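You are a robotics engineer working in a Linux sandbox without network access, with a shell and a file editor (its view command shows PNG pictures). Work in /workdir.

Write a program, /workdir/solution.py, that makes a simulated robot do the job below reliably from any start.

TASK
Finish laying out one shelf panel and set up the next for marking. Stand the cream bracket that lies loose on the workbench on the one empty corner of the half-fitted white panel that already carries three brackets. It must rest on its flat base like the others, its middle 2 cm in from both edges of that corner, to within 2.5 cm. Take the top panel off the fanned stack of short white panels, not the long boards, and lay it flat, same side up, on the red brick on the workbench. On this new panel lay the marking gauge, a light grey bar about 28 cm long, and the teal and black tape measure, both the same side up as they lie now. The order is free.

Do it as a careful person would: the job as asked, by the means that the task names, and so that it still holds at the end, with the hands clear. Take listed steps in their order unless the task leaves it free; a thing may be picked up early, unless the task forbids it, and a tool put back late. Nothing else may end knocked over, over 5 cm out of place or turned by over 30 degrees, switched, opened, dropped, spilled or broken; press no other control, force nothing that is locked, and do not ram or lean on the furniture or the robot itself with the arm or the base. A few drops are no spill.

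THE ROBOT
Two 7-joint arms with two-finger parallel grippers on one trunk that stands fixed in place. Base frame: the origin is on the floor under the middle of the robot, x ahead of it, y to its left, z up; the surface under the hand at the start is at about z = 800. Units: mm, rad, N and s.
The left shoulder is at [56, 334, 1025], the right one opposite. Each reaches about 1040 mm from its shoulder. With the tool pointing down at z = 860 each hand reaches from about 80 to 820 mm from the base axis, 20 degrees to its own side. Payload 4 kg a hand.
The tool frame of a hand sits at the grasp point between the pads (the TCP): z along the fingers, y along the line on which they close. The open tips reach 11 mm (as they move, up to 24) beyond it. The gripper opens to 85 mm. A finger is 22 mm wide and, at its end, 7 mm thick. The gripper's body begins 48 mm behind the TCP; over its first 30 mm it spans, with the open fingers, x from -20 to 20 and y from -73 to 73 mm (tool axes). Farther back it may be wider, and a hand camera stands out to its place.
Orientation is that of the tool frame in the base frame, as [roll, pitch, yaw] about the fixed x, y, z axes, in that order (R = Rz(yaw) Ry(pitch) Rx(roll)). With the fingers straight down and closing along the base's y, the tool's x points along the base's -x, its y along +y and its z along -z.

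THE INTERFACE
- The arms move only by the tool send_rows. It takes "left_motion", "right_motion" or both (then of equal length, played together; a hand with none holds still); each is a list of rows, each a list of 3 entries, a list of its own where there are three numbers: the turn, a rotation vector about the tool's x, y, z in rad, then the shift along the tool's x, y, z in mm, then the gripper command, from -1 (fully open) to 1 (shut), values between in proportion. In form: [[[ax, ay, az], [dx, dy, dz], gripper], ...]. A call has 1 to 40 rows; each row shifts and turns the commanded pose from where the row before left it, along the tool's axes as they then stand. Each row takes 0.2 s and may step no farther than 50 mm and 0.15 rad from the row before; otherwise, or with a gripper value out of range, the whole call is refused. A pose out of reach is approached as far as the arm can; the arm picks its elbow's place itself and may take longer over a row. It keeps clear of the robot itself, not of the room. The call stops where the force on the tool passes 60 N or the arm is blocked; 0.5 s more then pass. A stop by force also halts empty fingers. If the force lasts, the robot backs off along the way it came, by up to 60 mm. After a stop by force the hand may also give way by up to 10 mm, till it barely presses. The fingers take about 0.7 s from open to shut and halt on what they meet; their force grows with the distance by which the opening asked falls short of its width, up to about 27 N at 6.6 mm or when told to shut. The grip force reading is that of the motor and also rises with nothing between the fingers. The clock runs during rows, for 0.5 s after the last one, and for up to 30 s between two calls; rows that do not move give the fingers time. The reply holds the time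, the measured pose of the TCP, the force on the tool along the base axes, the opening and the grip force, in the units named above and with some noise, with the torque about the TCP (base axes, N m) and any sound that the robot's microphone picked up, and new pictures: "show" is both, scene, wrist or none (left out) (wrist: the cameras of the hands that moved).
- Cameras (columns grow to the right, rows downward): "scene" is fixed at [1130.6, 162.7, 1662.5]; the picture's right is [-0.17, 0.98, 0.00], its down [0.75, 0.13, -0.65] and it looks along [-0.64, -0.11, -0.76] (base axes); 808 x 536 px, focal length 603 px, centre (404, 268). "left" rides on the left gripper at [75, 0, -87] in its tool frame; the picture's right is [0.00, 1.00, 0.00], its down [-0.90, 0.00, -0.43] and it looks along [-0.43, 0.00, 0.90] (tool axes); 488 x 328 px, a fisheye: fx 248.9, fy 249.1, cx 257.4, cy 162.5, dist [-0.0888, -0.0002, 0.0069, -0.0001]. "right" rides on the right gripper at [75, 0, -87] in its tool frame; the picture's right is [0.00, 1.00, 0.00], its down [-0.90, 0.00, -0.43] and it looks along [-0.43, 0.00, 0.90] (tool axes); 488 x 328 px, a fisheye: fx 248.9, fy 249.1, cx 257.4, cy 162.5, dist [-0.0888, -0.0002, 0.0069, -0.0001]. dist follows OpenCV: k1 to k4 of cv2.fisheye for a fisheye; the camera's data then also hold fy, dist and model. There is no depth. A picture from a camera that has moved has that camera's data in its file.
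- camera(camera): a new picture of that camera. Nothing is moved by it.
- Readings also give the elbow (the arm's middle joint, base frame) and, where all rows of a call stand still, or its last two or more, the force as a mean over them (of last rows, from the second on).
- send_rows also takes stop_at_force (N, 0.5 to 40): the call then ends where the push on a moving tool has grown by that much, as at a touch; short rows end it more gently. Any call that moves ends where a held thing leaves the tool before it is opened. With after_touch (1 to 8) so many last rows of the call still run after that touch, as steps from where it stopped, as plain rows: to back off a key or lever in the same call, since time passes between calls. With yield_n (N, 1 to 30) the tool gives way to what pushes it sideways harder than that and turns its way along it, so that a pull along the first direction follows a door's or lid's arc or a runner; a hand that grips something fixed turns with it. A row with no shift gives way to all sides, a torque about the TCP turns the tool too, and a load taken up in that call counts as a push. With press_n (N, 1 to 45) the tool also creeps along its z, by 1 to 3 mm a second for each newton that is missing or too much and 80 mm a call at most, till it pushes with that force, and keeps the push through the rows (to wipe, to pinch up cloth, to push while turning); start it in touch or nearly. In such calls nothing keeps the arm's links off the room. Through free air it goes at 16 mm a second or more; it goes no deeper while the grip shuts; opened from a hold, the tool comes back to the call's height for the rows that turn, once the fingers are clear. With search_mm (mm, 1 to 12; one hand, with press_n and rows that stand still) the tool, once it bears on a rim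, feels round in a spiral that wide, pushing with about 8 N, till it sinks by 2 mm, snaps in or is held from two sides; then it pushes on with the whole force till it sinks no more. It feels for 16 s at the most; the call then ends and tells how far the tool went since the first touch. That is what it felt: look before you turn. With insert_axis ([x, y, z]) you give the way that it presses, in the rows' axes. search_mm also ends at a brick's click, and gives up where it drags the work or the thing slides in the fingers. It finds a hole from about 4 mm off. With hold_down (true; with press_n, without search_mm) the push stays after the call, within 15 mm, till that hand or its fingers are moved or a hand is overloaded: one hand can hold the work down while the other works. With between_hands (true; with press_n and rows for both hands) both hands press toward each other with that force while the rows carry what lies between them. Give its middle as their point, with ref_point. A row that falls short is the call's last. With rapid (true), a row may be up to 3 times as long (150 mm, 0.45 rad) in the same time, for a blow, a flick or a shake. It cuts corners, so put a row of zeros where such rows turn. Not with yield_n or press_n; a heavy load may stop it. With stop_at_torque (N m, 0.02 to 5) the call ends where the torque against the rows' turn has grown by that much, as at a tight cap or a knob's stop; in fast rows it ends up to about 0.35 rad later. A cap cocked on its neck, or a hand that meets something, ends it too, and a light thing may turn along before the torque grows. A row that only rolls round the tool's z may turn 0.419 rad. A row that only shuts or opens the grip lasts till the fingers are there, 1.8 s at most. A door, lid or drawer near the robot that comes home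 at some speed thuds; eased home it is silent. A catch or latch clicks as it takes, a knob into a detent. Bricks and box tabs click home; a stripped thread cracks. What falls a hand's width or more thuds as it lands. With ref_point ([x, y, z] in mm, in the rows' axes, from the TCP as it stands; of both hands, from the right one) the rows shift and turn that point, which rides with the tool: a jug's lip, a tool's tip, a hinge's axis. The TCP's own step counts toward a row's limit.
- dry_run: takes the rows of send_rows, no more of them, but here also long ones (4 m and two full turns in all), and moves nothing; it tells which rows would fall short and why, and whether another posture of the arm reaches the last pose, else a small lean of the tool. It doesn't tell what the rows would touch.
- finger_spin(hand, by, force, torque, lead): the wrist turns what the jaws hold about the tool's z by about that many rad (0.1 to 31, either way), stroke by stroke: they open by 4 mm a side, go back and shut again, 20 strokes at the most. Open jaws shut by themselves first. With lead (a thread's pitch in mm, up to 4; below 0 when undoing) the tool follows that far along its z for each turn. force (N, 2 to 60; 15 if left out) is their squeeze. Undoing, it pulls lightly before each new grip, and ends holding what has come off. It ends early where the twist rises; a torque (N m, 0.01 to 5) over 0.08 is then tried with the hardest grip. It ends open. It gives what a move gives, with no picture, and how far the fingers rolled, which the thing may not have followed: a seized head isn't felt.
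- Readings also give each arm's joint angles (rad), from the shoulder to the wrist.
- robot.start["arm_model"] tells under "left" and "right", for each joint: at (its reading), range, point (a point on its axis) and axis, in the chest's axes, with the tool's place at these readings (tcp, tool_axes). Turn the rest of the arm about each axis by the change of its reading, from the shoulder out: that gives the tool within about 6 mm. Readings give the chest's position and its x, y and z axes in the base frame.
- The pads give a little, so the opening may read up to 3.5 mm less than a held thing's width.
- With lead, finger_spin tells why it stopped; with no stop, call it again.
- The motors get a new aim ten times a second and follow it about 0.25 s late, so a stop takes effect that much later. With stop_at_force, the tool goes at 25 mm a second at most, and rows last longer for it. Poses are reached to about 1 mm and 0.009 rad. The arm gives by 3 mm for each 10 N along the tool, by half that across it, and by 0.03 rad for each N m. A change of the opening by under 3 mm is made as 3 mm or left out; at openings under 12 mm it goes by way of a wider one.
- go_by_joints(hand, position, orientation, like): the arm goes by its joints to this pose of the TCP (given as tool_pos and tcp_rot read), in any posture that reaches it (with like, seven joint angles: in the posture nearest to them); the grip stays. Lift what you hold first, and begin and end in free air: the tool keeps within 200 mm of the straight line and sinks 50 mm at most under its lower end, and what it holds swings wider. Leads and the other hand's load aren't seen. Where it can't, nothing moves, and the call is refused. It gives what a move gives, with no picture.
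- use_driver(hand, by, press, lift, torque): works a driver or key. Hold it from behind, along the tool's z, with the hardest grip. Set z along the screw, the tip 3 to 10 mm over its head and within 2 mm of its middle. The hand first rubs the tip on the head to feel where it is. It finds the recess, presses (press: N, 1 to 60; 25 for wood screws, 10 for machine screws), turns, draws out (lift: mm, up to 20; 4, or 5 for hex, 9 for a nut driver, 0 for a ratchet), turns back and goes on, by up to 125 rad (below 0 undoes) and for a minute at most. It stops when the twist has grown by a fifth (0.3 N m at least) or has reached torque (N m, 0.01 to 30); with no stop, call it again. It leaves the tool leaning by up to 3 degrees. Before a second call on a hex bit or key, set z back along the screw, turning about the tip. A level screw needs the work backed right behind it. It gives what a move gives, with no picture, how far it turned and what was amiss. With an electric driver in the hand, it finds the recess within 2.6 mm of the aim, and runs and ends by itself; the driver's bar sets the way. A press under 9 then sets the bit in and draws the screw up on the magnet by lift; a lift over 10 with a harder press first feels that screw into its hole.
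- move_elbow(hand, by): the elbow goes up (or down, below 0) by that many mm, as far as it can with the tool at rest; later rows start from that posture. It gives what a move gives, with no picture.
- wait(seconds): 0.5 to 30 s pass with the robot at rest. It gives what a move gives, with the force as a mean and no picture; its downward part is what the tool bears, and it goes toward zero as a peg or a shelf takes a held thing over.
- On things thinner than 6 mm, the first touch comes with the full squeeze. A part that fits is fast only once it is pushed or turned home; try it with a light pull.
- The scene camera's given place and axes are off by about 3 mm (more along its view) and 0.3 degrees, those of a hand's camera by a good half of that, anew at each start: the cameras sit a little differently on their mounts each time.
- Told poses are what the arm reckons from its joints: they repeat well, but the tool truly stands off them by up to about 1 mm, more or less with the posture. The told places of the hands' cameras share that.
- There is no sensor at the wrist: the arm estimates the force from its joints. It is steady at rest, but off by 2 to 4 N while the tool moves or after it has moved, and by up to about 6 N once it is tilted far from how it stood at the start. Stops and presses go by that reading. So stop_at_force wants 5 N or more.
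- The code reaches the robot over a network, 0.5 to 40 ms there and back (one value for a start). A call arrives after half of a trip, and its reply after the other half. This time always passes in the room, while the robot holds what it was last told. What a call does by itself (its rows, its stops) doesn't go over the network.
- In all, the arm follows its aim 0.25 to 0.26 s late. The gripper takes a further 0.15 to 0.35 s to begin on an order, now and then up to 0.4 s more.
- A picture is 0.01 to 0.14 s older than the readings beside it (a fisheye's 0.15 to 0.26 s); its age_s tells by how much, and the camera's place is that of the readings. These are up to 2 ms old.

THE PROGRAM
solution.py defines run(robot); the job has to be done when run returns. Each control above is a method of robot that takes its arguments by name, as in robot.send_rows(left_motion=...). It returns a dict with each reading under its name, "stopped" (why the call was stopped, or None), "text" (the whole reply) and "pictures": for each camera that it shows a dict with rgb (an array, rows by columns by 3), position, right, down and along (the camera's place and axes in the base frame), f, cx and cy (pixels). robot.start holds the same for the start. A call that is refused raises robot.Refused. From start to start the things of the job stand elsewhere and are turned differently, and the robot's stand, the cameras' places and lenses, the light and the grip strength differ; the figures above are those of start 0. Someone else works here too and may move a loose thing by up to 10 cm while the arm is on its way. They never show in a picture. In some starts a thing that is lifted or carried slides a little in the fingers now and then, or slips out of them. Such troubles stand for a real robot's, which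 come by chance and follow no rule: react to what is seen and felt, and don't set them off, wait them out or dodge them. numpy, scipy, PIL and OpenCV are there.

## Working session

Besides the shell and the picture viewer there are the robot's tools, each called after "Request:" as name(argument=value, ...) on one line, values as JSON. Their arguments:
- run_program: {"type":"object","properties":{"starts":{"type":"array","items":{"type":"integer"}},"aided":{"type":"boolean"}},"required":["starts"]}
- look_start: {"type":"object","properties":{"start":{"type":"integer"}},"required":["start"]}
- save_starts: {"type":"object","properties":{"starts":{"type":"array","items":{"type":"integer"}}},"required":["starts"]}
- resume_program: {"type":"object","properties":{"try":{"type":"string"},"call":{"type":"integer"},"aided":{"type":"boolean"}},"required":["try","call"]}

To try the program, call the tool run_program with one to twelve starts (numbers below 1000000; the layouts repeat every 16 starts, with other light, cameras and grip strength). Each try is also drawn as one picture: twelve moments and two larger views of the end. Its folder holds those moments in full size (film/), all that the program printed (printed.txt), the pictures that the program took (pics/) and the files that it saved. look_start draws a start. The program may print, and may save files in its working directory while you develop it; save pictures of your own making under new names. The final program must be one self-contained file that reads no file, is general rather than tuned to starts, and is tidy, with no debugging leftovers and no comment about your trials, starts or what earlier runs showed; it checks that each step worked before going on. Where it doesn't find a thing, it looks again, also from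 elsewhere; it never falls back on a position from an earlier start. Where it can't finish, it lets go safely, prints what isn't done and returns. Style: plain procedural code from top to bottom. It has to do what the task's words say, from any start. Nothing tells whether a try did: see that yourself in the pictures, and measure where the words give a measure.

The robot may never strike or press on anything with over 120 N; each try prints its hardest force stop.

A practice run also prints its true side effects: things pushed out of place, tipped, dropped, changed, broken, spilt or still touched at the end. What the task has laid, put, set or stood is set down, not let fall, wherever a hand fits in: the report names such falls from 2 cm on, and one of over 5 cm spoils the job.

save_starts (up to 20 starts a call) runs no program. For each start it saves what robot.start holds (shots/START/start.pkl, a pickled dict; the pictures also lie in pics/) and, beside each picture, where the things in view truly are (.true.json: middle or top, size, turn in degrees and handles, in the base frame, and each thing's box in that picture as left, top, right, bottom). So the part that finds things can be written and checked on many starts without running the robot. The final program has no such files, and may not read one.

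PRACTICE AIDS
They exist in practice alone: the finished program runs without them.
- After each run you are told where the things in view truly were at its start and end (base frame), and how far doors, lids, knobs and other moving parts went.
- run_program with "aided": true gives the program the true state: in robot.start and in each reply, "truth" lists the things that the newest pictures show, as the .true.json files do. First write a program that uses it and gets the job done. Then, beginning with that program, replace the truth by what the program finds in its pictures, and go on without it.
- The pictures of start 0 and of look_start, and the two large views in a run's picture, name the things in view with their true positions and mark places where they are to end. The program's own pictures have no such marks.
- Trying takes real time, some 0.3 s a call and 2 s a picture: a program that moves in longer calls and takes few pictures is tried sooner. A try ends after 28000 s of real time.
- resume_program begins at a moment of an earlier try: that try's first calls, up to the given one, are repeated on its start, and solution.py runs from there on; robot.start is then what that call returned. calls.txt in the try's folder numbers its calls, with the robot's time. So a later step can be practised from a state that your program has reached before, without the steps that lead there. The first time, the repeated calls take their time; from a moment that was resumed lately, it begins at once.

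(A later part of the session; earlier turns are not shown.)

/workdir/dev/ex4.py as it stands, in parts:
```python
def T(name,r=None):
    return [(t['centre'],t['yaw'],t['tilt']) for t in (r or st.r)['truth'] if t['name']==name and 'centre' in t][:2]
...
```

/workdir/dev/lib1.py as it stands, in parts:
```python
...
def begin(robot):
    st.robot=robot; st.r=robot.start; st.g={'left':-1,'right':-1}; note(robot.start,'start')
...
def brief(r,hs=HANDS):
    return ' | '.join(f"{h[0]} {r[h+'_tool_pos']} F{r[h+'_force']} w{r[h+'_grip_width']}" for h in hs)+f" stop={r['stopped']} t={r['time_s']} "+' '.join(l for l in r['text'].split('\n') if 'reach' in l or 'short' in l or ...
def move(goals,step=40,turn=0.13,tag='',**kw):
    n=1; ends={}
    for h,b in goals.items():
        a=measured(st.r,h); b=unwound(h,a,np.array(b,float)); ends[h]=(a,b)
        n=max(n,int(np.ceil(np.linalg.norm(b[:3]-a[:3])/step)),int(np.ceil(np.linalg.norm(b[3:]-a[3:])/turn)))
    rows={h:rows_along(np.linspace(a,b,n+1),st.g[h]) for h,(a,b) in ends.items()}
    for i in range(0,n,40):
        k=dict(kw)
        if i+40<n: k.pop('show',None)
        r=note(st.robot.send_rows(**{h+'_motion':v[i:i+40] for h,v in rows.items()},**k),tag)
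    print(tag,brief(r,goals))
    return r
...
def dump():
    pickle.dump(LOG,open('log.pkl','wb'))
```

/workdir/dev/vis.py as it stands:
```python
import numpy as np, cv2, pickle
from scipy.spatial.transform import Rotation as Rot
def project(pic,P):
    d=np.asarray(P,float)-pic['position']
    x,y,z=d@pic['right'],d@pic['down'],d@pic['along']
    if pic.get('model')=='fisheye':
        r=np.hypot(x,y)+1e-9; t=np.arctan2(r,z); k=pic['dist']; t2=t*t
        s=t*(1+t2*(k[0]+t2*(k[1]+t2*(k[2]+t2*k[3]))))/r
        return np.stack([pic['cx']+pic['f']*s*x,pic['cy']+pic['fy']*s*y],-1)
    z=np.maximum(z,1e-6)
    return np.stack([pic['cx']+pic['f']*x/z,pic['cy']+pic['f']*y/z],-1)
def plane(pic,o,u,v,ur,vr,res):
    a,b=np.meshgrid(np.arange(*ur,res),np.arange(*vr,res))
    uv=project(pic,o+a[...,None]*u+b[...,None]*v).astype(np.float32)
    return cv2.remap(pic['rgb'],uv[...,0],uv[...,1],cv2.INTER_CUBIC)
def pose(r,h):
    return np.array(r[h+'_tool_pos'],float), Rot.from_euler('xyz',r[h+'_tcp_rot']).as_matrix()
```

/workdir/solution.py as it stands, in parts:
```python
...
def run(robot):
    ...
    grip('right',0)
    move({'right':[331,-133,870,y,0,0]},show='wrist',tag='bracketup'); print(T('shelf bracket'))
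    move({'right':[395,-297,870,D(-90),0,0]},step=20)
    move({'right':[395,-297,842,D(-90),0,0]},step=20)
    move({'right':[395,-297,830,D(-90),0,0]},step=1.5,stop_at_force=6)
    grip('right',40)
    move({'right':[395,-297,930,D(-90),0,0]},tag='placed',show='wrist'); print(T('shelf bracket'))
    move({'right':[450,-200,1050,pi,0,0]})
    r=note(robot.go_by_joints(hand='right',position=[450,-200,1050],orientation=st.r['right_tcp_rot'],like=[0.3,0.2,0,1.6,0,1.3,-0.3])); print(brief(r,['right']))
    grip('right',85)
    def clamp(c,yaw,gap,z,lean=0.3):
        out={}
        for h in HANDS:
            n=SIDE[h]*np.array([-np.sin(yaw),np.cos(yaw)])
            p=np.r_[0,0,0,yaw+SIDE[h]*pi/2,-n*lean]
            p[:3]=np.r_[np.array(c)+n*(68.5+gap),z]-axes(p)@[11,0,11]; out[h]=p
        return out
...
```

```bash
cd /workdir; cut -c1-260 runs/005_start9/printed.txt | head -48
```

```text
 l [450.3, 400.5, 1079.4] F[-0.1, -0.7, -0.3] w85.2 | r [450.2, -250.1, 1079.7] F[-1.8, 0.5, 0.0] w85.2 stop=None t=5.5 
grip 50 50.4 0.1 6.8
bracket r [330.6, -133.4, 930.2] F[-1.3, 0.3, -0.9] w50.4 stop=None t=8.7 
bracketlow r [331.1, -132.7, 825.8] F[-2.2, 0.3, 1.4] w50.4 stop=None t=13.3 
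grip 0 19.2 31.1 15.1
bracketup r [330.8, -132.9, 870.2] F[-1.1, 2.6, -1.4] w19.2 stop=None t=16.0 
[([330.0, -133.0, 854.0], -159.0, 0), ([390.0, -207.0, 819.0], -90.0, 0)]
 r [394.3, -297.3, 870.8] F[-0.6, 1.8, -1.2] w19.2 stop=None t=18.6 
 r [395.2, -296.5, 842.1] F[-1.8, 0.1, 0.0] w19.2 stop=None t=19.5 
 r [395.7, -296.8, 836.0] F[-0.3, 0.4, -0.1] w19.2 stop=stopped in row 8 (right hand): the force on the tool changed by as much as was asked; the commanded pose now lies on the row's line, as far along as the tool got t=21.6 
grip 40 40.4 0.1 22.7
placed r [394.0, -296.8, 930.2] F[-1.2, 1.1, -2.5] w40.4 stop=None t=23.8 
[([395.0, -296.0, 819.0], -90.0, 0), ([390.0, -207.0, 819.0], -90.0, 0)]
 r [451.0, -199.8, 1049.5] F[-3.1, 1.0, -1.3] w40.4 stop=None t=26.9 
r [450.1, -200.1, 1050.0] F[-2.2, 1.9, -2.0] w40.4 stop=None t=28.8 
grip 85 85.2 0.1 30.3
high l [527.7, 386.4, 1037.8] F[0.7, 0.8, -0.6] w85.2 | r [413.6, 126.5, 1037.3] F[-1.2, 1.0, 0.0] w85.2 stop=None t=34.0 
over l [509.8, 343.4, 966.5] F[0.4, 1.3, 0.4] w85.2 | r [430.3, 167.2, 967.0] F[-2.8, 0.4, 1.4] w85.2 stop=None t=35.1 
 l [509.8, 345.8, 908.3] F[-0.3, -0.4, -0.3] w85.2 | r [430.4, 167.1, 908.1] F[-2.6, 0.9, 0.5] w85.2 stop=None t=36.1 
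 l [509.3, 345.3, 892.0] F[-0.3, 0.9, 0.9] w85.2 | r [430.3, 166.5, 891.9] F[-3.2, 1.6, -0.6] w85.2 stop=None t=37.6 
atedge l [504.1, 332.7, 892.4] F[1.3, 0.1, 0.7] w85.2 | r [436.6, 179.4, 891.7] F[-1.2, 0.4, 0.2] w85.2 stop=None t=39.1 
l [503.3, 332.3, 892.8] F[8.2, 17.0, 0.3] w85.2 | r [438.8, 182.3, 892.8] F[-9.2, -15.1, 4.4] w85.6 stop=None t=41.2 

l [502.7, 332.0, 943.4] F[6.9, 16.4, -1.7] w85.2 | r [438.4, 181.8, 937.0] F[-9.0, -16.3, 0.2] w85.6 stop=None t=43.7 
[([471.0, 257.0, 932.0], -24.0, 3), ([469.0, 250.0, 875.0], -24.0, 0)]
l [508.3, 55.9, 940.2] F[6.8, 16.2, -1.5] w85.6 | r [402.6, -69.2, 939.6] F[-9.4, -14.2, 0.2] w85.6 stop=None t=49.3 
[([455.0, -7.0, 932.0], -41.0, 1), ([469.0, 250.0, 875.0], -24.0, 0)]
l [507.9, 55.3, 883.9] F[6.7, 11.8, -1.5] w85.6 | r [402.7, -69.5, 883.7] F[-7.1, -11.4, 0.1] w85.6 stop=None t=51.8 
l [508.3, 55.7, 878.6] F[1.9, 0.3, 0.5] w85.2 | r [402.3, -69.7, 878.5] F[-4.0, 0.2, 1.8] w85.2 stop=stopped in row 8 (right hand): the force on the tool changed by as much as was asked; the commanded pose now lies on the row's line, as far along as the tool g
 l [516.0, 66.6, 877.3] F[-0.6, -0.8, 1.1] w85.2 | r [392.0, -82.4, 877.9] F[-1.7, 2.0, 1.0] w85.2 stop=None t=55.7 
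off l [546.0, 101.0, 1036.9] F[-1.1, -0.6, -1.3] w85.2 | r [361.7, -117.1, 1036.1] F[-3.0, 2.9, -0.1] w85.2 stop=None t=57.2 
[([455.0, -7.0, 870.0], -41.0, 0), ([469.0, 250.0, 875.0], -24.0, 0)]
 l [450.6, 250.3, 1049.3] F[0.2, 0.5, -1.5] w85.2 | r [599.6, -201.4, 1050.6] F[-2.4, 2.2, -1.4] w85.2 stop=None t=61.4 
grip 45 45.1 0.0 62.7
gauge r [780.1, -169.2, 915.7] F[-2.8, 1.8, -1.6] w45.1 | l [660.2, 114.4, 999.6] F[-0.1, 1.9, 0.2] w85.2 stop=None t=64.7 
 r [796.1, -169.1, 827.8] F[-0.7, 1.8, 2.0] w45.1 stop=None t=68.8 
grip 0 19.6 32.4 69.9
gaugeup r [780.2, -168.4, 899.8] F[-1.4, 3.1, -2.1] w19.6 stop=None t=71.5 
[([784.0, -169.0, 876.0], -98.0, 0)]
 l [451.3, 348.4, 1049.8] F[0.3, 0.3, -0.2] w85.2 stop=None t=74.4 
gaugeover r [428.0, -40.5, 930.1] F[-0.1, 0.1, -1.4] w19.6 stop=None t=78.9 
[([428.0, -41.0, 906.0], -40.0, 12)]
 r [428.1, -40.0, 904.6] F[0.2, 1.3, 2.7] w19.6 stop=stopped in row 19 (right hand): the force on the tool changed by as much as was asked; the commanded pose now lies on the row's line, as far along as the tool got t=83.2 
grip 40 40.4 0.1 84.3
 r [427.3, -39.5, 1050.6] F[-2.1, 1.8, -2.4] w40.4 stop=None t=85.7 
 r [449.1, -400.1, 1048.9] F[-1.2, 2.9, -2.3] w40.4 stop=None t=90.1 
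tape l [659.2, 16.6, 930.8] F[0.4, -1.0, -0.6] w85.2 stop=None t=93.6 
tapelow l [660.5, 13.3, 823.8] F[-1.0, 2.5, 0.1] w85.2 stop=None t=99.2 
```

```bash
cd /workdir/dev; cat > c.py <<'E'
from vis import *
L=pickle.load(open('../runs/005_start9/log.pkl','rb'))
print([(e['tag'],e['cam']) for e in L])
def get(t,c): return [e for e in L if e['tag']==t and e['cam']==c][0]['pic']
X=np.array([1.,0,0]);Y=np.array([0,1.,0])
def o(t,c,x,y,z,r=80): return plane(get(t,c),np.array([x,y,z]),X,-Y,(-r,r),(-r,r),r/164)
top=np.hstack([o('tape','left',660,15,836),o('tapelow','left',660,15,836),o('bracket','right',331,-133,819,40),o('placed','right',395,-296,829,40)])
raw=[get(*k)['rgb'] for k in [('bracketup','right'),('gaugeup','right'),('tapeup','left'),('over','right'),('atedge','right'),('end','left')]]
im=np.vstack([cv2.copyMakeBorder(top,0,0,0,1464-top.shape[1],0),np.hstack(raw[:3]),np.hstack(raw[3:])])
cv2.imwrite('t.png',im[:,:,::-1])
for e in L:
    for t in e['truth']:
        if e['tag'] in('tape',) and 'tape' in t['name'] or 'loop' in t['name'] and e['tag']=='tape': print(t)
E
python3 c.py
```

```text
[('start', 'scene'), ('start', 'right'), ('start', 'left'), ('bracket', 'right'), ('bracketlow', 'right'), ('bracketup', 'right'), ('placed', 'right'), ('over', 'scene'), ('over', 'right'), ('over', 'left'), ('atedge', 'right'), ('atedge', 'left'), ('carry', 'scene'), ('carry', 'scene'), ('carry', 'right'), ('carry', 'left'), ('off', 'scene'), ('off', 'right'), ('off', 'left'), ('gauge', 'right'), ('gauge', 'left'), ('gaugeup', 'right'), ('gaugeover', 'scene'), ('gaugeover', 'right'), ('tape', 'left'), ('tapelow', 'left'), ('tapeup', 'scene'), ('tapeup', 'left'), ('tapeover', 'scene'), ('tapeover', 'left'), ('end', 'scene'), ('end', 'left')]
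{'name': 'tape measure', 'centre': [660.0, 15.0, 818.0], 'size': [66.0, 64.0, 36.0], 'yaw': 144.0, 'tilt': 0, 'foot_top_z': [800.0, 836.0]}
{'name': 'tape hook', 'centre': [633.0, 0.0, 818.0], 'handles': [[612.0, 9.0, 818.0]], 'moves': 'slides', 'axis': [-0.8, 0.59, 0.0], 'now': -0.0, 'shut_open': [0.0, 400.0]}
{'name': 'tape lock', 'centre': [630.0, 34.0, 818.0], 'moves': 'slides', 'axis': [-0.59, -0.8, 0.0], 'now': 0.0, 'shut_open': [0.0, 7.0]}
{'name': 'wrist loop', 'centre': [731.0, 17.0, 803.0], 'corners': [[764.0, 19.0, 802.0], [696.0, 19.0, 808.0], [695.0, 11.0, 808.0], [764.0, 11.0, 802.0]], 'top_z': 808.0}
```

View /workdir/dev/t.png

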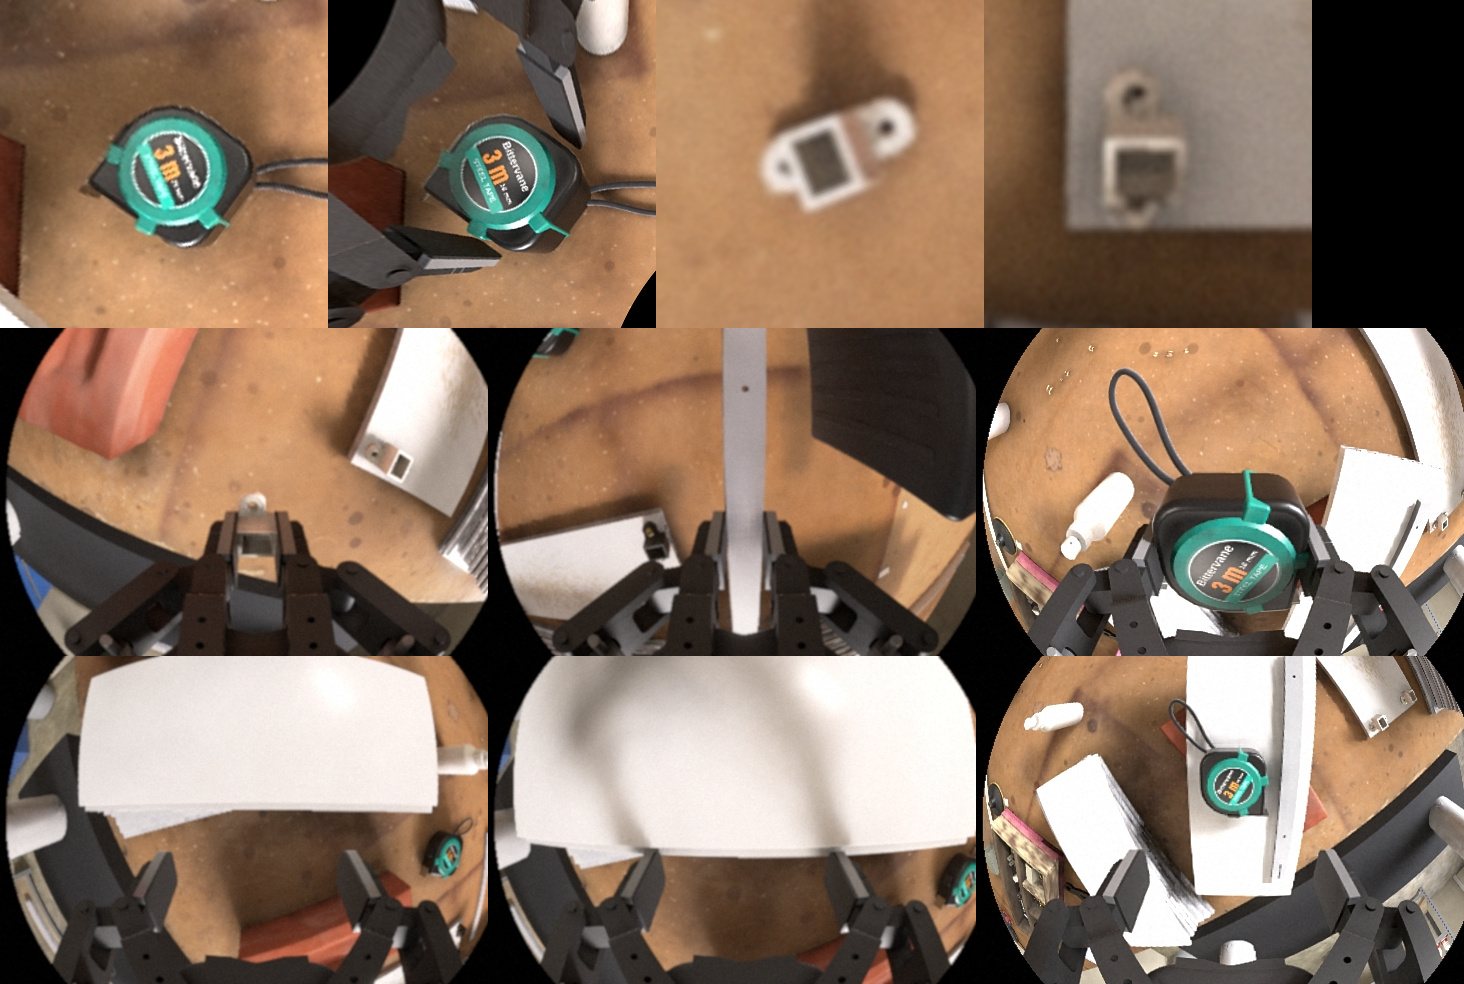

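```bash
cd /workdir/dev; cat > col.py <<'E'
from vis import *
import json, matplotlib
E
python3 -c "import matplotlib" 2>&1; cat > col.py <<'E'
from vis import *
import json
def truth(s):
    out={}
    for c in ('scene','left','right'):
        for t in json.load(open(f'../shots/{s}/pics/000_{c}.true.json'))['things']:
            out.setdefault(t['name'],t)
    return out
def rect(c,yaw,a,b,z,n=12):
    u,v=np.meshgrid(np.linspace(-a,a,n),np.linspace(-b,b,n)); y=np.radians(yaw)
    return np.stack([c[0]+u*np.cos(y)-v*np.sin(y),c[1]+u*np.sin(y)+v*np.cos(y),0*u+z],-1).reshape(-1,3)
for s in range(0,16):
    st=pickle.load(open(f'../shots/{s}/start.pkl','rb')); T=truth(s)
    for c in ('left','right'):
        p=st['pictures'][c]; im=cv2.GaussianBlur(p['rgb'].astype(np.float32),(0,0),1)+6
        a=np.log(im[...,0]/im[...,1]); b=np.log(im[...,2]/im[...,1]); g=im.mean(-1)
        m=(a-b>0.4)&(g>50)&(b<-0.5*a)
        o=f"{s:2d}{c[0]} f{p['f']:.0f} tab {np.median(a[m]):.2f} {np.median(b[m]):.2f} {np.median(g[m]):3.0f}"
        for n,(l,w,z) in {'shelf panel':(100,50,890),'brick':(90,40,865),'marking gauge strip':(100,3,808)}.items():
            uv=project(p,rect(T[n]['centre'],T[n]['yaw'],l,w,z)).round().astype(int)
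            k=(uv[:,0]>30)&(uv[:,0]<458)&(uv[:,1]>0)&(uv[:,1]<190)
            if k.sum()<10: o+=' |'+' '*17; continue
            i=(uv[k,1],uv[k,0]); o+=f" |{n[0]} {np.median(a[i]):5.2f} {np.median(b[i]):5.2f} {np.median(g[i]):3.0f}"
        print(o)
E
python3 col.py
```

```text
Traceback (most recent call last):
  File "<string>", line 1, in <module>
    import matplotlib
ModuleNotFoundError: No module named 'matplotlib'
 0l f249 tab 0.31 -0.40 117 |s  0.01 -0.03 256 |b  0.53 -0.33 157 |m  0.06 -0.07 242
 0r f249 tab 0.36 -0.43 121 |s  0.07 -0.06 220 |b  0.63 -0.36 127 |                 
 1l f249 tab 0.29 -0.35  95 |s  0.00  0.02 246 |b  0.54 -0.26 135 |m  0.07 -0.04 201
 1r f249 tab 0.31 -0.38 115 |                  |b  0.56 -0.30 125 |m  0.02 -0.04 198
 2l f249 tab 0.27 -0.30 114 |s  0.01 -0.01 258 |b  0.49 -0.21 163 |                 
 2r f249 tab 0.28 -0.29 130 |                  |b  0.54 -0.21 140 |                 
 3l f249 tab 0.28 -0.33 123 |s  0.02 -0.02 243 |b  0.53 -0.28 142 |                 
 3r f249 tab 0.25 -0.35 137 |s -0.01 -0.02 248 |b  0.51 -0.28 145 |                 
 4l f249 tab 0.26 -0.37 125 |s -0.01 -0.02 255 |b  0.52 -0.33 149 |m  0.01 -0.07 247
 4r f249 tab 0.30 -0.39 142 |s  0.02 -0.03 249 |b  0.57 -0.32 139 |m  0.02 -0.02 231
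 5l f249 tab 0.29 -0.38  99 |s  0.01 -0.08 252 |b  0.55 -0.33 153 |m  0.01 -0.08 252
 5r f249 tab 0.28 -0.36 115 |                  |b  0.55 -0.29 112 |m  0.01 -0.04 203
 6l f249 tab 0.29 -0.41 106 |s  0.01 -0.06 240 |b  0.56 -0.36 137 |                 
 6r f249 tab 0.27 -0.39 101 |s  0.01 -0.06 204 |b  0.56 -0.32 107 |                 
 7l f249 tab 0.30 -0.33 121 |s  0.02 -0.01 255 |b  0.54 -0.24 148 |m  0.05 -0.02 231
 7r f249 tab 0.32 -0.34 116 |                  |b  0.60 -0.27 117 |                 
 8l f249 tab 0.29 -0.34 125 |s  0.02 -0.03 244 |b  0.57 -0.31 140 |                 
 8r f249 tab 0.30 -0.37 140 |s  0.01 -0.03 257 |b  0.58 -0.31 139 |m  0.02 -0.03 242
 9l f249 tab 0.28 -0.31 148 |s  0.00  0.00 260 |b  0.48 -0.24 180 |                 
 9r f249 tab 0.31 -0.33 125 |s  0.04 -0.02 230 |b  0.56 -0.26 126 |                 
10l f249 tab 0.30 -0.32 125 |s  0.04 -0.03 238 |b  0.56 -0.28 143 |m  0.06 -0.02 228
10r f249 tab 0.27 -0.32 144 |s  0.00  0.01 248 |b  0.54 -0.25 143 |m  0.00  0.02 240
11l f249 tab 0.27 -0.35 113 |s -0.02  0.00 244 |b  0.52 -0.27 143 |                 
11r f249 tab 0.30 -0.35 116 |                  |b  0.59 -0.30 115 |                 
12l f249 tab 0.29 -0.35  94 |s  0.03 -0.03 222 |b  0.51 -0.27 134 |                 
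12r f249 tab 0.26 -0.34 138 |s  0.00  0.00 260 |b  0.53 -0.26 142 |                 
13l f249 tab 0.24 -0.28 122 |s  0.00 -0.00 261 |b  0.51 -0.23 152 |                 
13r f249 tab 0.24 -0.27 154 |s  0.00 -0.00 260 |b  0.52 -0.19 151 |                 
14l f249 tab 0.31 -0.36 126 |s  0.03 -0.03 254 |b  0.55 -0.32 149 |                 
14r f249 tab 0.30 -0.38 121 |                  |b  0.55 -0.32 126 |                 
15l f249 tab 0.28 -0.37 112 |s  0.00 -0.00 259 |b  0.51 -0.27 153 |m  0.02 -0.02 233
15r f249 tab 0.27 -0.36 140 |s -0.00 -0.00 261 |b  0.53 -0.29 159 |m -0.00 -0.02 256
```

```bash
cd /workdir/dev; cat > c.py <<'E'
from vis import *
L=pickle.load(open('../runs/005_start9/log.pkl','rb'))
def get(t,c): return [e for e in L if e['tag']==t and e['cam']==c][0]['pic']
def o(t,c,x,y,z,yaw,r=50,g=10):
    a=np.radians(yaw); X=np.array([np.cos(a),np.sin(a),0]); Y=np.array([-np.sin(a),np.cos(a),0])
    im=plane(get(t,c),np.array([x,y,z]),X,-Y,(-r,r),(-r,r),r/200)[:400,:400].copy()
    for u in range(-r,r+1,g):
        for v in range(-r,r+1,g): cv2.circle(im,(int(200+u*200/r),int(200+v*200/r)),3 if u==v==0 else 1,(255,0,0),-1)
    return im
im=np.hstack([o('tape','left',660,15,836,144),o('tapelow','left',660,15,836,144),o('bracket','right',331,-133,803,-159,30)])
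cv2.imwrite('t.png',im[:,:,::-1])
E
python3 c.py
```

```text
(no output)
```

View /workdir/dev/t.png

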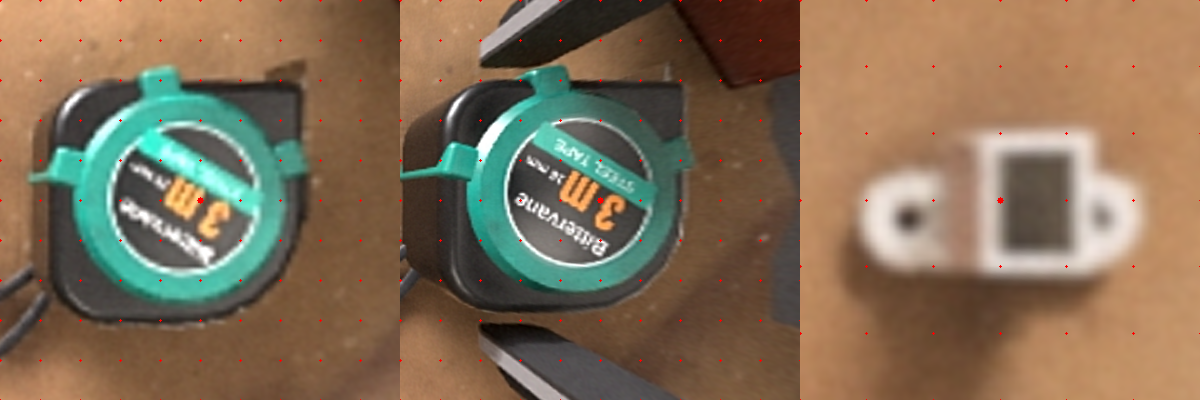

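```bash
mkdir -p /workdir/src; cd /workdir/src; cat > a_head.py <<'E'
"""Fit the last bracket, lay the top panel on the brick, and lay the gauge and the tape on it.

A pose of a hand is [x, y, z, yaw, lean x, lean y]: the tool points down, is turned by yaw, and
its tips swing toward (lean x, lean y). A place of a thing is [x, y, height of its top, yaw].
"shelf" is the half-fitted panel, "panel" the one that goes from the stack to the brick.
"""
from itertools import product
from types import SimpleNamespace

import cv2
import numpy as np
from scipy import ndimage, optimize
from scipy.spatial.transform import Rotation

HANDS = ("left", "right")
SIDE = {"left": 1, "right": -1}
DOWN = np.diag([-1.0, 1.0, -1.0])
UPPER_ARM, FOREARM, WRIST_TO_TCP = 421.0, 314.0, 310.0
STRETCH = 722.0         # the farthest that the wrist is sent from the shoulder
OPEN = 85.0

BENCH = 800.0
TRAVEL = BENCH + 235    # an empty hand at this height passes over everything
AREA = (200, 960, -500, 500)
VOXEL = 5.0

SIZE = {"bracket": (41, 19, 19), "gauge": (279, 19, 8), "tape": (64, 62, 36),
        "brick": (215, 102, 65), "panel": (350, 137, 10), "shelf": (350, 137, 10)}
COLOUR = {"bracket": "white", "gauge": "white", "tape": "teal",
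          "brick": "red", "panel": "white", "shelf": "white"}


class Trouble(Exception):
    """A step did not work out."""


# ---------------------------------------------------------------- geometry

def wrap(angle, period=2 * np.pi):
    return (angle + period / 2) % period - period / 2


def heading(yaw):
    return np.array([np.cos(yaw), np.sin(yaw)])


def ramp(value, low, high):
    return np.clip((value - low) / (high - low), 0, 1)


def yaw_matrix(yaw):
    c, s = np.cos(yaw), np.sin(yaw)
    return np.array([[c, -s, 0], [s, c, 0], [0, 0, 1]])


def to_base(place, points):
    return np.asarray(points, float) @ yaw_matrix(place[3]).T + place[:3]


def to_own(place, points):
    return (np.asarray(points, float) - place[:3]) @ yaw_matrix(place[3])


def tool_axes(pose):
    return Rotation.from_rotvec([pose[5], -pose[4], 0]).as_matrix() @ yaw_matrix(pose[3]) @ DOWN


def shifted(pose, x=0.0, y=0.0, z=0.0):
    return pose + np.r_[x, y, z, np.zeros(len(pose) - 3)]


def box_skin(box, gap):
    """Points on the faces of the box (x0, x1, y0, y1, z0, z1), at most gap apart."""
    ticks = [np.linspace(a, b, int(np.ceil(abs(b - a) / gap)) + 1) for a, b in zip(box[::2], box[1::2])]
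    points = np.stack(np.meshgrid(*ticks, indexing="ij"), -1)
    skin = np.ones(points.shape[:3], bool)
    skin[1:-1, 1:-1, 1:-1] = False
    return points[skin]


def own_box(kind, height=None):
    length, width, thickness = SIZE[kind]
    return (-length / 2, length / 2, -width / 2, width / 2, -(height or thickness), 0)


def box_distance(place, box, points):
    own = to_own(place, points)
    outside = np.maximum(np.maximum(np.array(box[::2]) - own, own - box[1::2]), 0)
    return np.linalg.norm(outside, axis=-1)


def tip_reach(opening):
    """How far the finger tips stand beyond the TCP."""
    return np.sqrt(57.15 ** 2 - (opening / 2 - 5) ** 2) - 32.6


def finger_boxes(opening, side):
    inner, tip = opening / 2, tip_reach(opening)
    return [(-11, 11, side * inner, side * (inner + 7), tip - 18, tip),
            (-11, 11, side * inner, side * (inner + 14), tip - 38, tip - 18),
            (-18, 18, side * inner, side * (inner + 32), tip - 62, tip - 38)]


def hand_points(opening):
    """Points on the fingers, and on the rest of the hand, in the tool frame."""
    links = 62 + 13 * opening / OPEN
    fingers, rest = [], []
    for side in (1, -1):
        tip, pad, link = finger_boxes(opening, side)
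        fingers += [box_skin(tip, 8), box_skin(pad, 12)]
        rest.append(box_skin(link, 14))
    for box in ((-20, 20, -links, links, -95, tip_reach(opening) - 62), (-54, -33, -16, 16, -120, -82),
                (62, 100, -15, 15, -120, -83), (40, 80, -45, 45, -180, -140)):
        rest.append(box_skin(box, 14))
    ring = heading(np.linspace(0, 2 * np.pi, 20, endpoint=False)).T
    for radius, z in ((38, -100), (38, -120), (46, -140), (46, -170), (46, -200)):
        rest.append(np.c_[radius * ring, np.full(len(ring), z)])
    return np.vstack(fingers), np.vstack(rest)


E
cat > b_see.py <<'E'
# ---------------------------------------------------------------- seeing

def project(view, points):
    axes = np.array([view["right"], view["down"], view["along"]], np.float32)
    x, y, z = np.moveaxis((np.float32(points) - np.float32(view["position"])) @ axes.T, -1, 0)
    if view.get("model") == "fisheye":
        radius = np.hypot(x, y) + 1e-6
        angle = np.minimum(np.arctan2(radius, z), 1.6)
        scale = angle * np.polyval(np.float32([*view["dist"][::-1], 1]), angle ** 2) / radius
    else:
        scale = 1 / np.maximum(z, 1)
    column = view["cx"] + view["f"] * scale * x
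    row = view["cy"] + view.get("fy", view["f"]) * scale * y
    return np.float32(column), np.float32(row)


def sample(view, image, points, interpolation=cv2.INTER_LINEAR):
    """The image's values where the points show in the view; zero outside of it."""
    points = np.asarray(points)
    column, row = project(view, points.reshape(len(points), -1, 3))
    return cv2.remap(image, column, row, interpolation).reshape(points.shape[:-1] + image.shape[2:])


def silhouette(view, points, margin=0):
    mask = np.zeros(view["rgb"].shape[:2], np.uint8)
    outline = np.clip(np.stack(project(view, points), -1), -3000, 3000)
    cv2.fillConvexPoly(mask, cv2.convexHull(np.int32(np.round(outline))), 1)
    return cv2.dilate(mask, np.ones((2 * margin + 1,) * 2, np.uint8)) > 0


def unhidden(view, pose, opening):
    """The pixels of a hand camera that lie in its image circle and clear of its own gripper."""
    rows, columns = np.indices(view["rgb"].shape[:2])
    seen = np.hypot(columns - view["cx"], rows - view["cy"]) < 0.96 * view["f"]
    parts = [[(-20, 20, -75, 75, -90, -50)]]
    for side in (1, -1):
        tip, pad, link = finger_boxes(opening, side)
        parts += [[tip, pad], [link, (-18, 18, side * 5, side * 20, -60, -50)]]
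    for part in parts:
        points = np.vstack([box_skin(box, 10) for box in part])
        seen &= ~silhouette(view, points @ tool_axes(pose).T + pose[:3], 3)
    return seen


def digest(picture, camera, reading):
    """A picture with its pixels sorted into colours, which are measured against the bench's brown."""
    view = dict(picture)
    rgb = cv2.GaussianBlur(np.float32(picture["rgb"]), (0, 0), 0.7) + 6
    red, blue = np.log(rgb[..., 0] / rgb[..., 1]), np.log(rgb[..., 2] / rgb[..., 1])
    light = rgb.mean(-1)
    seen = np.ones(light.shape, bool)
    if camera in HANDS:
        seen = unhidden(view, measured(reading, camera), reading[camera + "_grip_width"])
    wood = seen & (red - blue > 0.4) & (np.abs(red + 0.85 * blue) < 0.14) & (light > 45)
    red0, blue0, light0 = 0.29, -0.35, 110.0
    if wood.sum() > 2000:
        red0, blue0, light0 = (np.median(channel[wood]) for channel in (red, blue, light))
    warm = (red - blue) / (red0 - blue0)
    rust = red - blue * red0 / blue0
    light = light / light0
    colours = {"white": ramp(warm, 0.7, 0.35) * ramp(light, 0.5, 0.8) * ramp(rust, -0.3, -0.15),
               "red": ramp(rust, 0.13, 0.22) * ramp(red - red0, 0.08, 0.18) * ramp(light, 0.3, 0.5),
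               "teal": ramp(red, -0.1, -0.4)}
    colours["bench"] = (ramp(warm, 0.4, 0.7) * ramp(light, 0.15, 0.3) * ramp(rust, -0.3, -0.15)
                        * (1 - colours["red"]))
    view.update(seen=seen, light=np.float32(light))
    for name, share in colours.items():
        view[name] = np.float32(share * seen)
    for name in ("white", "red", "teal"):
        other = np.clip(seen - view[name] - view["bench"], 0, 1)
        against = 1 - view[name] if name == "teal" else 3 * view["bench"] + 0.3 * other
        view[name + " votes"] = np.float32(np.dstack([view[name], against * seen]))
    return view


def evidence(views, colour, points):
    """From -1 to 1: whether the views agree that the points have this colour; 0 if none sees them.

    A view that shows the bench counts most, as it proves the point empty; other colours may
    belong to something that stands in the way.
    """
    total = 0
    for view in views:
        nearness = (300 / np.linalg.norm(points - view["position"], axis=-1)) ** 3
        total = total + sample(view, view[colour + " votes"], points) * nearness[..., None]
    pro, contra = total[..., 0], total[..., 1]
    return (pro - contra) / (pro + contra + 0.005)


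def pattern(kind, u, v):
    """Where, in a thing's own frame, its colour is wanted (1) and unwanted (-1)."""
    length, width, _ = SIZE[kind]
    if kind == "tape":
        radius = np.hypot(u, v)
        band = (np.abs(u * np.cos(1.0) + v * np.sin(1.0) - 10) < 3.5) & (radius < 19)
        teal = band | ((radius > 19) & (radius < 26))
        for tab in (0.38, 1.8, 2.9):
            teal |= (np.abs(wrap(np.arctan2(v, u) - tab)) < 0.15) & (radius > 19) & (radius < 31)
        return np.where(teal, 1, -1 * (radius < 34))
    if kind == "bracket":
        body = ((np.abs(u) < 8) & (np.abs(v) < 9.5)) | (np.hypot(np.maximum(np.abs(u) - 13.5, 0), v) < 7)
        socket = (np.abs(u) < 6) & (np.abs(v) < 7)
        return np.where(body, 1 * ~socket, -1 * ((np.abs(u) < 29) & (np.abs(v) < 18)))
    depth = np.minimum(length / 2 - np.abs(u), width / 2 - np.abs(v))
    ends = 1 + 3 * (kind == "gauge") * (np.abs(u) > length / 2 - 10)
    return np.where(depth > 0, 1 * (depth < 12), -1 * (depth > -12)) * ends


def stencil(kind, yaw, step):
    """The pattern on a grid of the base frame, scaled so that a perfect match scores 1."""
    half = int(np.hypot(*SIZE[kind][:2]) / 2 / step + 14 / step)
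    x, y = np.meshgrid(*[np.arange(-half, half + 1) * step] * 2, indexing="ij")
    signs = pattern(kind, x * np.cos(yaw) + y * np.sin(yaw), y * np.cos(yaw) - x * np.sin(yaw))
    weights = signs / np.where(signs > 0, 2 * signs[signs > 0].sum(), -2 * signs[signs < 0].sum())
    return x, y, np.float32(weights)


def grid(area, z, step):
    x, y = np.meshgrid(np.arange(area[0], area[1], step), np.arange(area[2], area[3], step), indexing="ij")
    return np.stack([x, y, np.full(x.shape, z)], -1)


def around(place, radius):
    return (place[0] - radius, place[0] + radius, place[1] - radius, place[1] + radius)


def refine(views, kind, place):
    """The best fit near a place, and its score."""
    length = SIZE[kind][0]
    u, v, weights = stencil(kind, 0.0, 1.5 if length < 100 else 3.0)
    used = weights != 0
    own = np.stack([u[used], v[used], np.full(used.sum(), -8.0 * (kind == "bracket"))], -1)

    def moved(change):
        return place + [change[0], change[1], 0, change[2] / (length / 2)]

    def misfit(change):
        return -evidence(views, COLOUR[kind], to_base(moved(change), own)) @ weights[used]

    best = optimize.minimize(misfit, np.zeros(3), method="Nelder-Mead", options={
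        "initial_simplex": np.vstack([np.zeros(3), 4 * np.eye(3)]), "xatol": 0.3, "fatol": 1e-3, "maxfev": 90})
    return moved(best.x), -best.fun


def search(views, kind, top, area=AREA):
    """The place in the area where a thing with its top at this height fits best, and its score."""
    length = SIZE[kind][0]
    step = 2.0 if length < 100 else 4.0
    rim = length / 2 + 16
    points = grid(np.add(area, [-rim, rim, -rim, rim]), top - 8 * (kind == "bracket"), step)
    chart = np.float32(evidence(views, COLOUR[kind], points))
    allowed = ((points[..., :2] >= area[::2]) & (points[..., :2] <= area[1::2])).all(-1)
    period = 2 * np.pi if kind == "tape" else np.pi
    fits = []
    for yaw in np.arange(0, period, np.radians(12 if length < 100 else 3)):
        scores = np.where(allowed, cv2.filter2D(chart, -1, stencil(kind, yaw, step)[2]), -1)
        at = np.unravel_index(scores.argmax(), scores.shape)
        fits.append((scores[at], points[at][0], points[at][1], top, yaw))
    return refine(views, kind, np.array(max(fits)[1:]))


def search_panel(views):
    """The top panel of the stack: seen from all round, its outline fits at one height alone."""
    place, _ = search(views, "panel", BENCH + 85)
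    fits = [refine(views, "panel", np.r_[place[:2], top, place[3]]) for top in BENCH + np.arange(40, 140, 10)]
    return max(fits, key=lambda fit: fit[1])


def corner_spots(shelf):
    """The places for a bracket on the shelf's four corners, ears across the shelf."""
    length, width, _ = SIZE["shelf"]
    return [np.r_[to_base(shelf, [u * (length / 2 - 20), v * (width / 2 - 22), SIZE["bracket"][2]]),
                  shelf[3] + np.pi / 2] for u, v in product((1, -1), repeat=2)]


def socket_darkness(views, spot):
    """How much darker than the shelf the darkest patch at a corner is: near 0 if it is bare."""
    u, v = np.meshgrid(np.arange(-14, 15, 2), np.arange(-12, 13, 2), indexing="ij")
    points = to_base(spot, np.stack([u, v, np.full(u.shape, -12)], -1))
    found = []
    for view in views:
        offset = view["position"] - spot[:3]
        if sample(view, np.float32(view["seen"]), points).min() > 0.9:
            light = cv2.blur(sample(view, view["light"], points), (3, 3))
            found.append((offset[2] / np.linalg.norm(offset) ** 2, 1 - light.min() / np.percentile(light, 85)))
    return np.median([darkness for _, darkness in sorted(found)[-3:]]) if found else np.nan


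def solids(places):
    """The things whose places are known, as (place, box); a panel stands for all that it lies on."""
    return {kind: (place, own_box(kind.replace("stack", "panel"), place[2] - BENCH if kind == "stack" else None))
            for kind, place in places.items()}


def map_clutter(views, places):
    """For each voxel, the distance to what stands on the bench besides the known things.

    A voxel is free where some view looks through it onto the bench or onto a known thing.
    """
    heights = BENCH + np.arange(15, 215, VOXEL)
    voxels = np.stack([grid(AREA, z, VOXEL) for z in heights], 2)
    ground = grid(AREA, BENCH, VOXEL)
    bench_seen = sum(sample(view, view["bench"], ground) > 0.9 for view in views) >= 2
    front = ground[np.argmax(bench_seen.sum(1) > 60), 0, 0] + 10
    free = np.zeros(voxels.shape[:3], bool)
    blocked = np.zeros(voxels.shape[:3], int)
    for view in views:
        floor = np.where(view["bench"] > 0.6, BENCH, 0).astype(np.float32)
        for kind, (place, box) in solids(places).items():
            if kind == "stack":
                continue
            fitting = view["white"] < 0.5 if kind in ("tape", "brick") else view["light"] > 0.5
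            floor[silhouette(view, to_base(place, box_skin(box, 20)), 2) & fitting & (floor == 0)] = place[2]
        explained = ndimage.binary_erosion((floor > 0) & view["seen"])
        floor = np.where(explained, floor, np.where(view["seen"] & (floor == 0), -1, 0)).astype(np.float32)
        behind = sample(view, floor, voxels, cv2.INTER_NEAREST)
        camera = view["position"]
        landing = camera[0] + (voxels[..., 0] - camera[0]) * (camera[2] - BENCH) / (camera[2] - voxels[..., 2])
        free |= (behind > 0) & (voxels[..., 2] > behind)
        blocked += (behind < 0) & (landing > front)
    taken = ~free & (blocked >= 2)
    for place, box in solids(places).values():
        taken &= box_distance(place, box, voxels) > 8
    taken = ndimage.binary_opening(taken, np.ones((2, 2, 2)))
    labels, _ = ndimage.label(taken)
    taken &= np.isin(labels, labels[:, :, 0]) & (np.bincount(labels.ravel())[labels] > 100)
    return np.float32(ndimage.distance_transform_edt(~taken, sampling=VOXEL))


def clearance(clutter, others, points):
    """The distance of each point from the clutter and from the other things."""
    index = (points - [AREA[0], AREA[2], BENCH + 15]) / VOXEL
    beyond = np.linalg.norm(index - np.clip(index, 0, np.array(clutter.shape) - 1), axis=-1) * VOXEL
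    distance = np.hypot(ndimage.map_coordinates(clutter, index.T, order=1, mode="nearest"), beyond) - VOXEL / 2
    for place, box in others:
        distance = np.minimum(distance, box_distance(place, box, points))
    return distance


E
cat > c_move.py <<'E'
# ---------------------------------------------------------------- moving

def measured(reading, hand):
    axes = Rotation.from_euler("xyz", reading[hand + "_tcp_rot"]).as_matrix()
    tips = axes[:, 2]
    lean = tips[:2] / max(np.hypot(*tips[:2]), 1e-9) * np.arccos(np.clip(-tips[2], -1, 1))
    upright = Rotation.from_rotvec([-lean[1], lean[0], 0]).as_matrix() @ axes @ DOWN
    return np.r_[reading[hand + "_tool_pos"], np.arctan2(upright[1, 0], upright[0, 0]), lean]


E
cd /workdir; cat > dev/ex5.py <<'E'
def run(robot):
    begin(robot)
    pi=np.pi
    for i,(x,yr,yl,lean) in enumerate([(450,-300,60,0.1),(450,-80,300,0.1),(600,-80,300,0.42),(600,-300,60,0.42),(770,-280,80,0.5),(770,-80,280,0.5)]):
        move({'left':[x,yl,1080,pi,lean,0],'right':[x,yr,1080,pi,lean,0]},tag=f's{i}',show='wrist')
    dump()
E
(cat dev/lib1.py | sed 's/^    print(tag,brief(r,goals))//'; cat dev/ex5.py) > solution.py
```

```text
(no output)
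```

Request:
run_program(starts=[3,6,12], aided=true)

```text
start 3: the program ran to its end; ended at 18 s after 6 calls; force stops 0; side effects: none; picture: runs/006_start3/film.png
truly, at the start (base frame, mm): shelf bracket middle [289.0, -217.0, 809.0], turned 58.0 degrees; front corner of the half-fitted panel's bare end top [388.0, -343.0, 810.0], turned 0.0 degrees; shelf panel middle [470.0, 206.0, 885.0], turned -24.0 degrees; brick middle [376.0, -49.0, 832.0], turned -121.0 degrees; marking gauge strip middle [738.0, -143.0, 804.0], turned -166.0 degrees; tape measure middle [753.0, 170.0, 818.0], turned 171.0 degrees; shelf panel middle [468.0, 200.0, 875.0], turned -24.0 degrees; shelf panel middle [471.0, 212.0, 865.0], turned -22.0 degrees; shelf panel middle [469.0, 211.0, 855.0], turned -20.0 degrees; shelf panel middle [470.0, 212.0, 845.0], turned -18.0 degrees; shelf panel middle [471.0, 213.0, 835.0], turned -16.0 degrees; shelf panel middle [466.0, 211.0, 825.0], turned -13.0 degrees; shelf panel middle [459.0, 206.0, 815.0], turned -12.0 degrees; shelf panel middle [453.0, 203.0, 805.0], turned -10.0 degrees; shelf bracket middle [390.0, -257.0, 819.0], turned -90.0 degrees; crumpled paper wipe middle [435.0, 357.0, 812.0], its own corners [[419.0, 405.0, 808.0], [402.0, 300.0, 805.0], [475.0, 311.0, 813.0], [450.0, 418.0, 815.0]], 67% lying open
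truly, at the end (base frame, mm): shelf bracket middle [289.0, -217.0, 809.0], turned 58.0 degrees; front corner of the half-fitted panel's bare end top [388.0, -343.0, 810.0], turned 0.0 degrees; shelf panel middle [470.0, 206.0, 885.0], turned -24.0 degrees; brick middle [376.0, -49.0, 832.0], turned -121.0 degrees; marking gauge strip middle [738.0, -143.0, 804.0], turned -166.0 degrees; tape measure middle [753.0, 170.0, 818.0], turned 171.0 degrees; charge gauge key middle [887.0, -127.0, 961.0], slid to -0.0 (shut 0.0, open 2.0); battery release button middle [884.0, -149.0, 960.0], slid to -0.0 (shut 0.0, open 4.0); large battery pack middle [875.0, -148.0, 903.0], turned -95.0 degrees; bottle cap middle [936.0, 201.0, 943.0], turned 60.0 degrees; spray button middle [705.0, 90.0, 915.0], slid to -0.0 (shut 0.0, open 4.0); sprayer collar middle [705.0, 90.0, 898.0], turned 110.0 degrees; blower trigger middle [1009.0, -160.0, 959.0], slid to -0.0 (shut 0.0, open 7.0); refill bottle middle [936.0, 201.0, 874.0], turned 60.0 degrees; wrist loop middle [816.0, 205.0, 803.0]; tape hook middle [736.0, 145.0, 818.0], slid to -0.0 (shut 0.0, open 400.0)
truly, parts that move: spray button slides from 0 (shut) to 4 (open) mm: -0 at the start, -0 to -0 on the way, -0 at the end; battery release button slides from 0 (shut) to 4 (open) mm: -0 at the start, -0 to -0 on the way, -0 at the end; charge gauge key slides from 0 (shut) to 2 (open) mm: -0 at the start, -0 to -0 on the way, -0 at the end; tape hook slides from 0 (shut) to 400 (open) mm: -0 at the start, -0 to -0 on the way, -0 at the end; blower trigger slides from 0 (shut) to 7 (open) mm: -0 at the start, -0 to -0 on the way, -0 at the end

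start 6: the program ran to its end; ended at 18 s after 6 calls; force stops 0; side effects: none; picture: runs/006_start6/film.png
truly, at the start (base frame, mm): shelf bracket middle [319.0, -249.0, 809.0], turned -148.0 degrees; front corner of the half-fitted panel's bare end top [388.0, -343.0, 810.0], turned 0.0 degrees; shelf panel middle [470.0, 206.0, 885.0], turned -24.0 degrees; brick middle [356.0, -122.0, 832.0], turned 15.0 degrees; marking gauge strip middle [710.0, -170.0, 804.0], turned 0.0 degrees; tape measure middle [555.0, 42.0, 818.0], turned 78.0 degrees; shelf panel middle [468.0, 200.0, 875.0], turned -24.0 degrees; shelf panel middle [471.0, 212.0, 865.0], turned -22.0 degrees; shelf panel middle [469.0, 211.0, 855.0], turned -20.0 degrees; shelf panel middle [470.0, 212.0, 845.0], turned -18.0 degrees; shelf panel middle [471.0, 213.0, 835.0], turned -16.0 degrees; shelf panel middle [466.0, 211.0, 825.0], turned -13.0 degrees; shelf panel middle [459.0, 206.0, 815.0], turned -12.0 degrees; shelf panel middle [453.0, 203.0, 805.0], turned -10.0 degrees; spray button middle [705.0, 90.0, 915.0], slid to -0.0 (shut 0.0, open 4.0); crumpled paper wipe middle [435.0, 357.0, 812.0], its own corners [[419.0, 405.0, 808.0], [402.0, 300.0, 805.0], [475.0, 311.0, 813.0], [450.0, 418.0, 815.0]], 67% lying open
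truly, at the end (base frame, mm): shelf bracket middle [319.0, -249.0, 809.0], turned -148.0 degrees; front corner of the half-fitted panel's bare end top [388.0, -343.0, 810.0], turned 0.0 degrees; shelf panel middle [470.0, 206.0, 885.0], turned -24.0 degrees; brick middle [356.0, -122.0, 832.0], turned 15.0 degrees; marking gauge strip middle [710.0, -170.0, 804.0], turned 0.0 degrees; tape measure middle [555.0, 42.0, 818.0], turned 78.0 degrees; charge gauge key middle [887.0, -127.0, 961.0], slid to -0.0 (shut 0.0, open 2.0); battery release button middle [884.0, -149.0, 960.0], slid to -0.0 (shut 0.0, open 4.0); large battery pack middle [875.0, -148.0, 903.0], turned -95.0 degrees; bottle cap middle [936.0, 201.0, 943.0], turned 60.0 degrees; spray button middle [705.0, 90.0, 915.0], slid to -0.0 (shut 0.0, open 4.0); sprayer collar middle [705.0, 90.0, 898.0], turned 110.0 degrees; blower trigger middle [1009.0, -160.0, 959.0], slid to -0.0 (shut 0.0, open 7.0); refill bottle middle [936.0, 201.0, 874.0], turned 60.0 degrees; small spray bottle middle [705.0, 90.0, 851.0], turned 110.0 degrees; plastic chip middle [781.0, 409.0, 801.0], turned -55.0 degrees
truly, parts that move: spray button slides from 0 (shut) to 4 (open) mm: -0 at the start, -0 to -0 on the way, -0 at the end; battery release button slides from 0 (shut) to 4 (open) mm: -0 at the start, -0 to -0 on the way, -0 at the end; charge gauge key slides from 0 (shut) to 2 (open) mm: -0 at the start, -0 to -0 on the way, -0 at the end; blower trigger slides from 0 (shut) to 7 (open) mm: -0 at the start, -0 to -0 on the way, -0 at the end

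start 12: the program ran to its end; ended at 16 s after 6 calls; force stops 0; side effects: none; picture: runs/006_start12/film.png
truly, at the start (base frame, mm): shelf bracket middle [448.0, -95.0, 809.0], turned -144.0 degrees; front corner of the half-fitted panel's bare end top [388.0, -243.0, 810.0], turned 0.0 degrees; shelf panel middle [470.0, 306.0, 885.0], turned -24.0 degrees; brick middle [386.0, 34.0, 832.0], turned 173.0 degrees; marking gauge strip middle [710.0, -70.0, 804.0], turned 0.0 degrees; tape measure middle [617.0, 3.0, 818.0], turned 90.0 degrees; shelf panel middle [468.0, 300.0, 875.0], turned -24.0 degrees; shelf panel middle [471.0, 312.0, 865.0], turned -22.0 degrees; shelf panel middle [469.0, 311.0, 855.0], turned -20.0 degrees; shelf panel middle [470.0, 312.0, 845.0], turned -18.0 degrees; shelf panel middle [471.0, 313.0, 835.0], turned -16.0 degrees; shelf panel middle [466.0, 311.0, 825.0], turned -13.0 degrees; shelf panel middle [459.0, 306.0, 815.0], turned -12.0 degrees; shelf panel middle [453.0, 303.0, 805.0], turned -10.0 degrees; shelf bracket middle [390.0, -157.0, 819.0], turned -90.0 degrees; crumpled paper wipe middle [435.0, 457.0, 812.0], its own corners [[419.0, 505.0, 808.0], [402.0, 400.0, 805.0], [475.0, 411.0, 813.0], [450.0, 518.0, 815.0]], 67% lying open
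truly, at the end (base frame, mm): shelf bracket middle [448.0, -95.0, 809.0], turned -144.0 degrees; front corner of the half-fitted panel's bare end top [388.0, -243.0, 810.0], turned 0.0 degrees; shelf panel middle [470.0, 306.0, 885.0], turned -24.0 degrees; brick middle [386.0, 34.0, 832.0], turned 173.0 degrees; marking gauge strip middle [710.0, -70.0, 804.0], turned 0.0 degrees; tape measure middle [617.0, 3.0, 818.0], turned 90.0 degrees; battery release button middle [884.0, -49.0, 960.0], slid to -0.0 (shut 0.0, open 4.0); charge gauge key middle [887.0, -27.0, 961.0], slid to -0.0 (shut 0.0, open 2.0); spray button middle [705.0, 190.0, 915.0], slid to -0.0 (shut 0.0, open 4.0); large battery pack middle [875.0, -48.0, 903.0], turned -95.0 degrees; sprayer collar middle [705.0, 190.0, 898.0], turned 110.0 degrees; bottle cap middle [936.0, 301.0, 943.0], turned 60.0 degrees; small spray bottle middle [705.0, 190.0, 851.0], turned 110.0 degrees; blower trigger middle [1009.0, -60.0, 959.0], slid to -0.0 (shut 0.0, open 7.0); refill bottle middle [936.0, 301.0, 874.0], turned 60.0 degrees; shelf bracket middle [714.0, -157.0, 820.0], turned -90.0 degrees
truly, parts that move: tape hook slides from 0 (shut) to 400 (open) mm: -0 at the start, -0 to -0 on the way, -0 at the end; tape lock slides from 0 (shut) to 7 (open) mm: 0 at the start, 0 to 0 on the way, 0 at the end; spray button slides from 0 (shut) to 4 (open) mm: -0 at the start, -0 to -0 on the way, -0 at the end; charge gauge key slides from 0 (shut) to 2 (open) mm: -0 at the start, -0 to -0 on the way, -0 at the end; battery release button slides from 0 (shut) to 4 (open) mm: -0 at the start, -0 to -0 on the way, -0 at the end; blower trigger slides from 0 (shut) to 7 (open) mm: -0 at the start, -0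 to -0 on the way, -0 at the end
```

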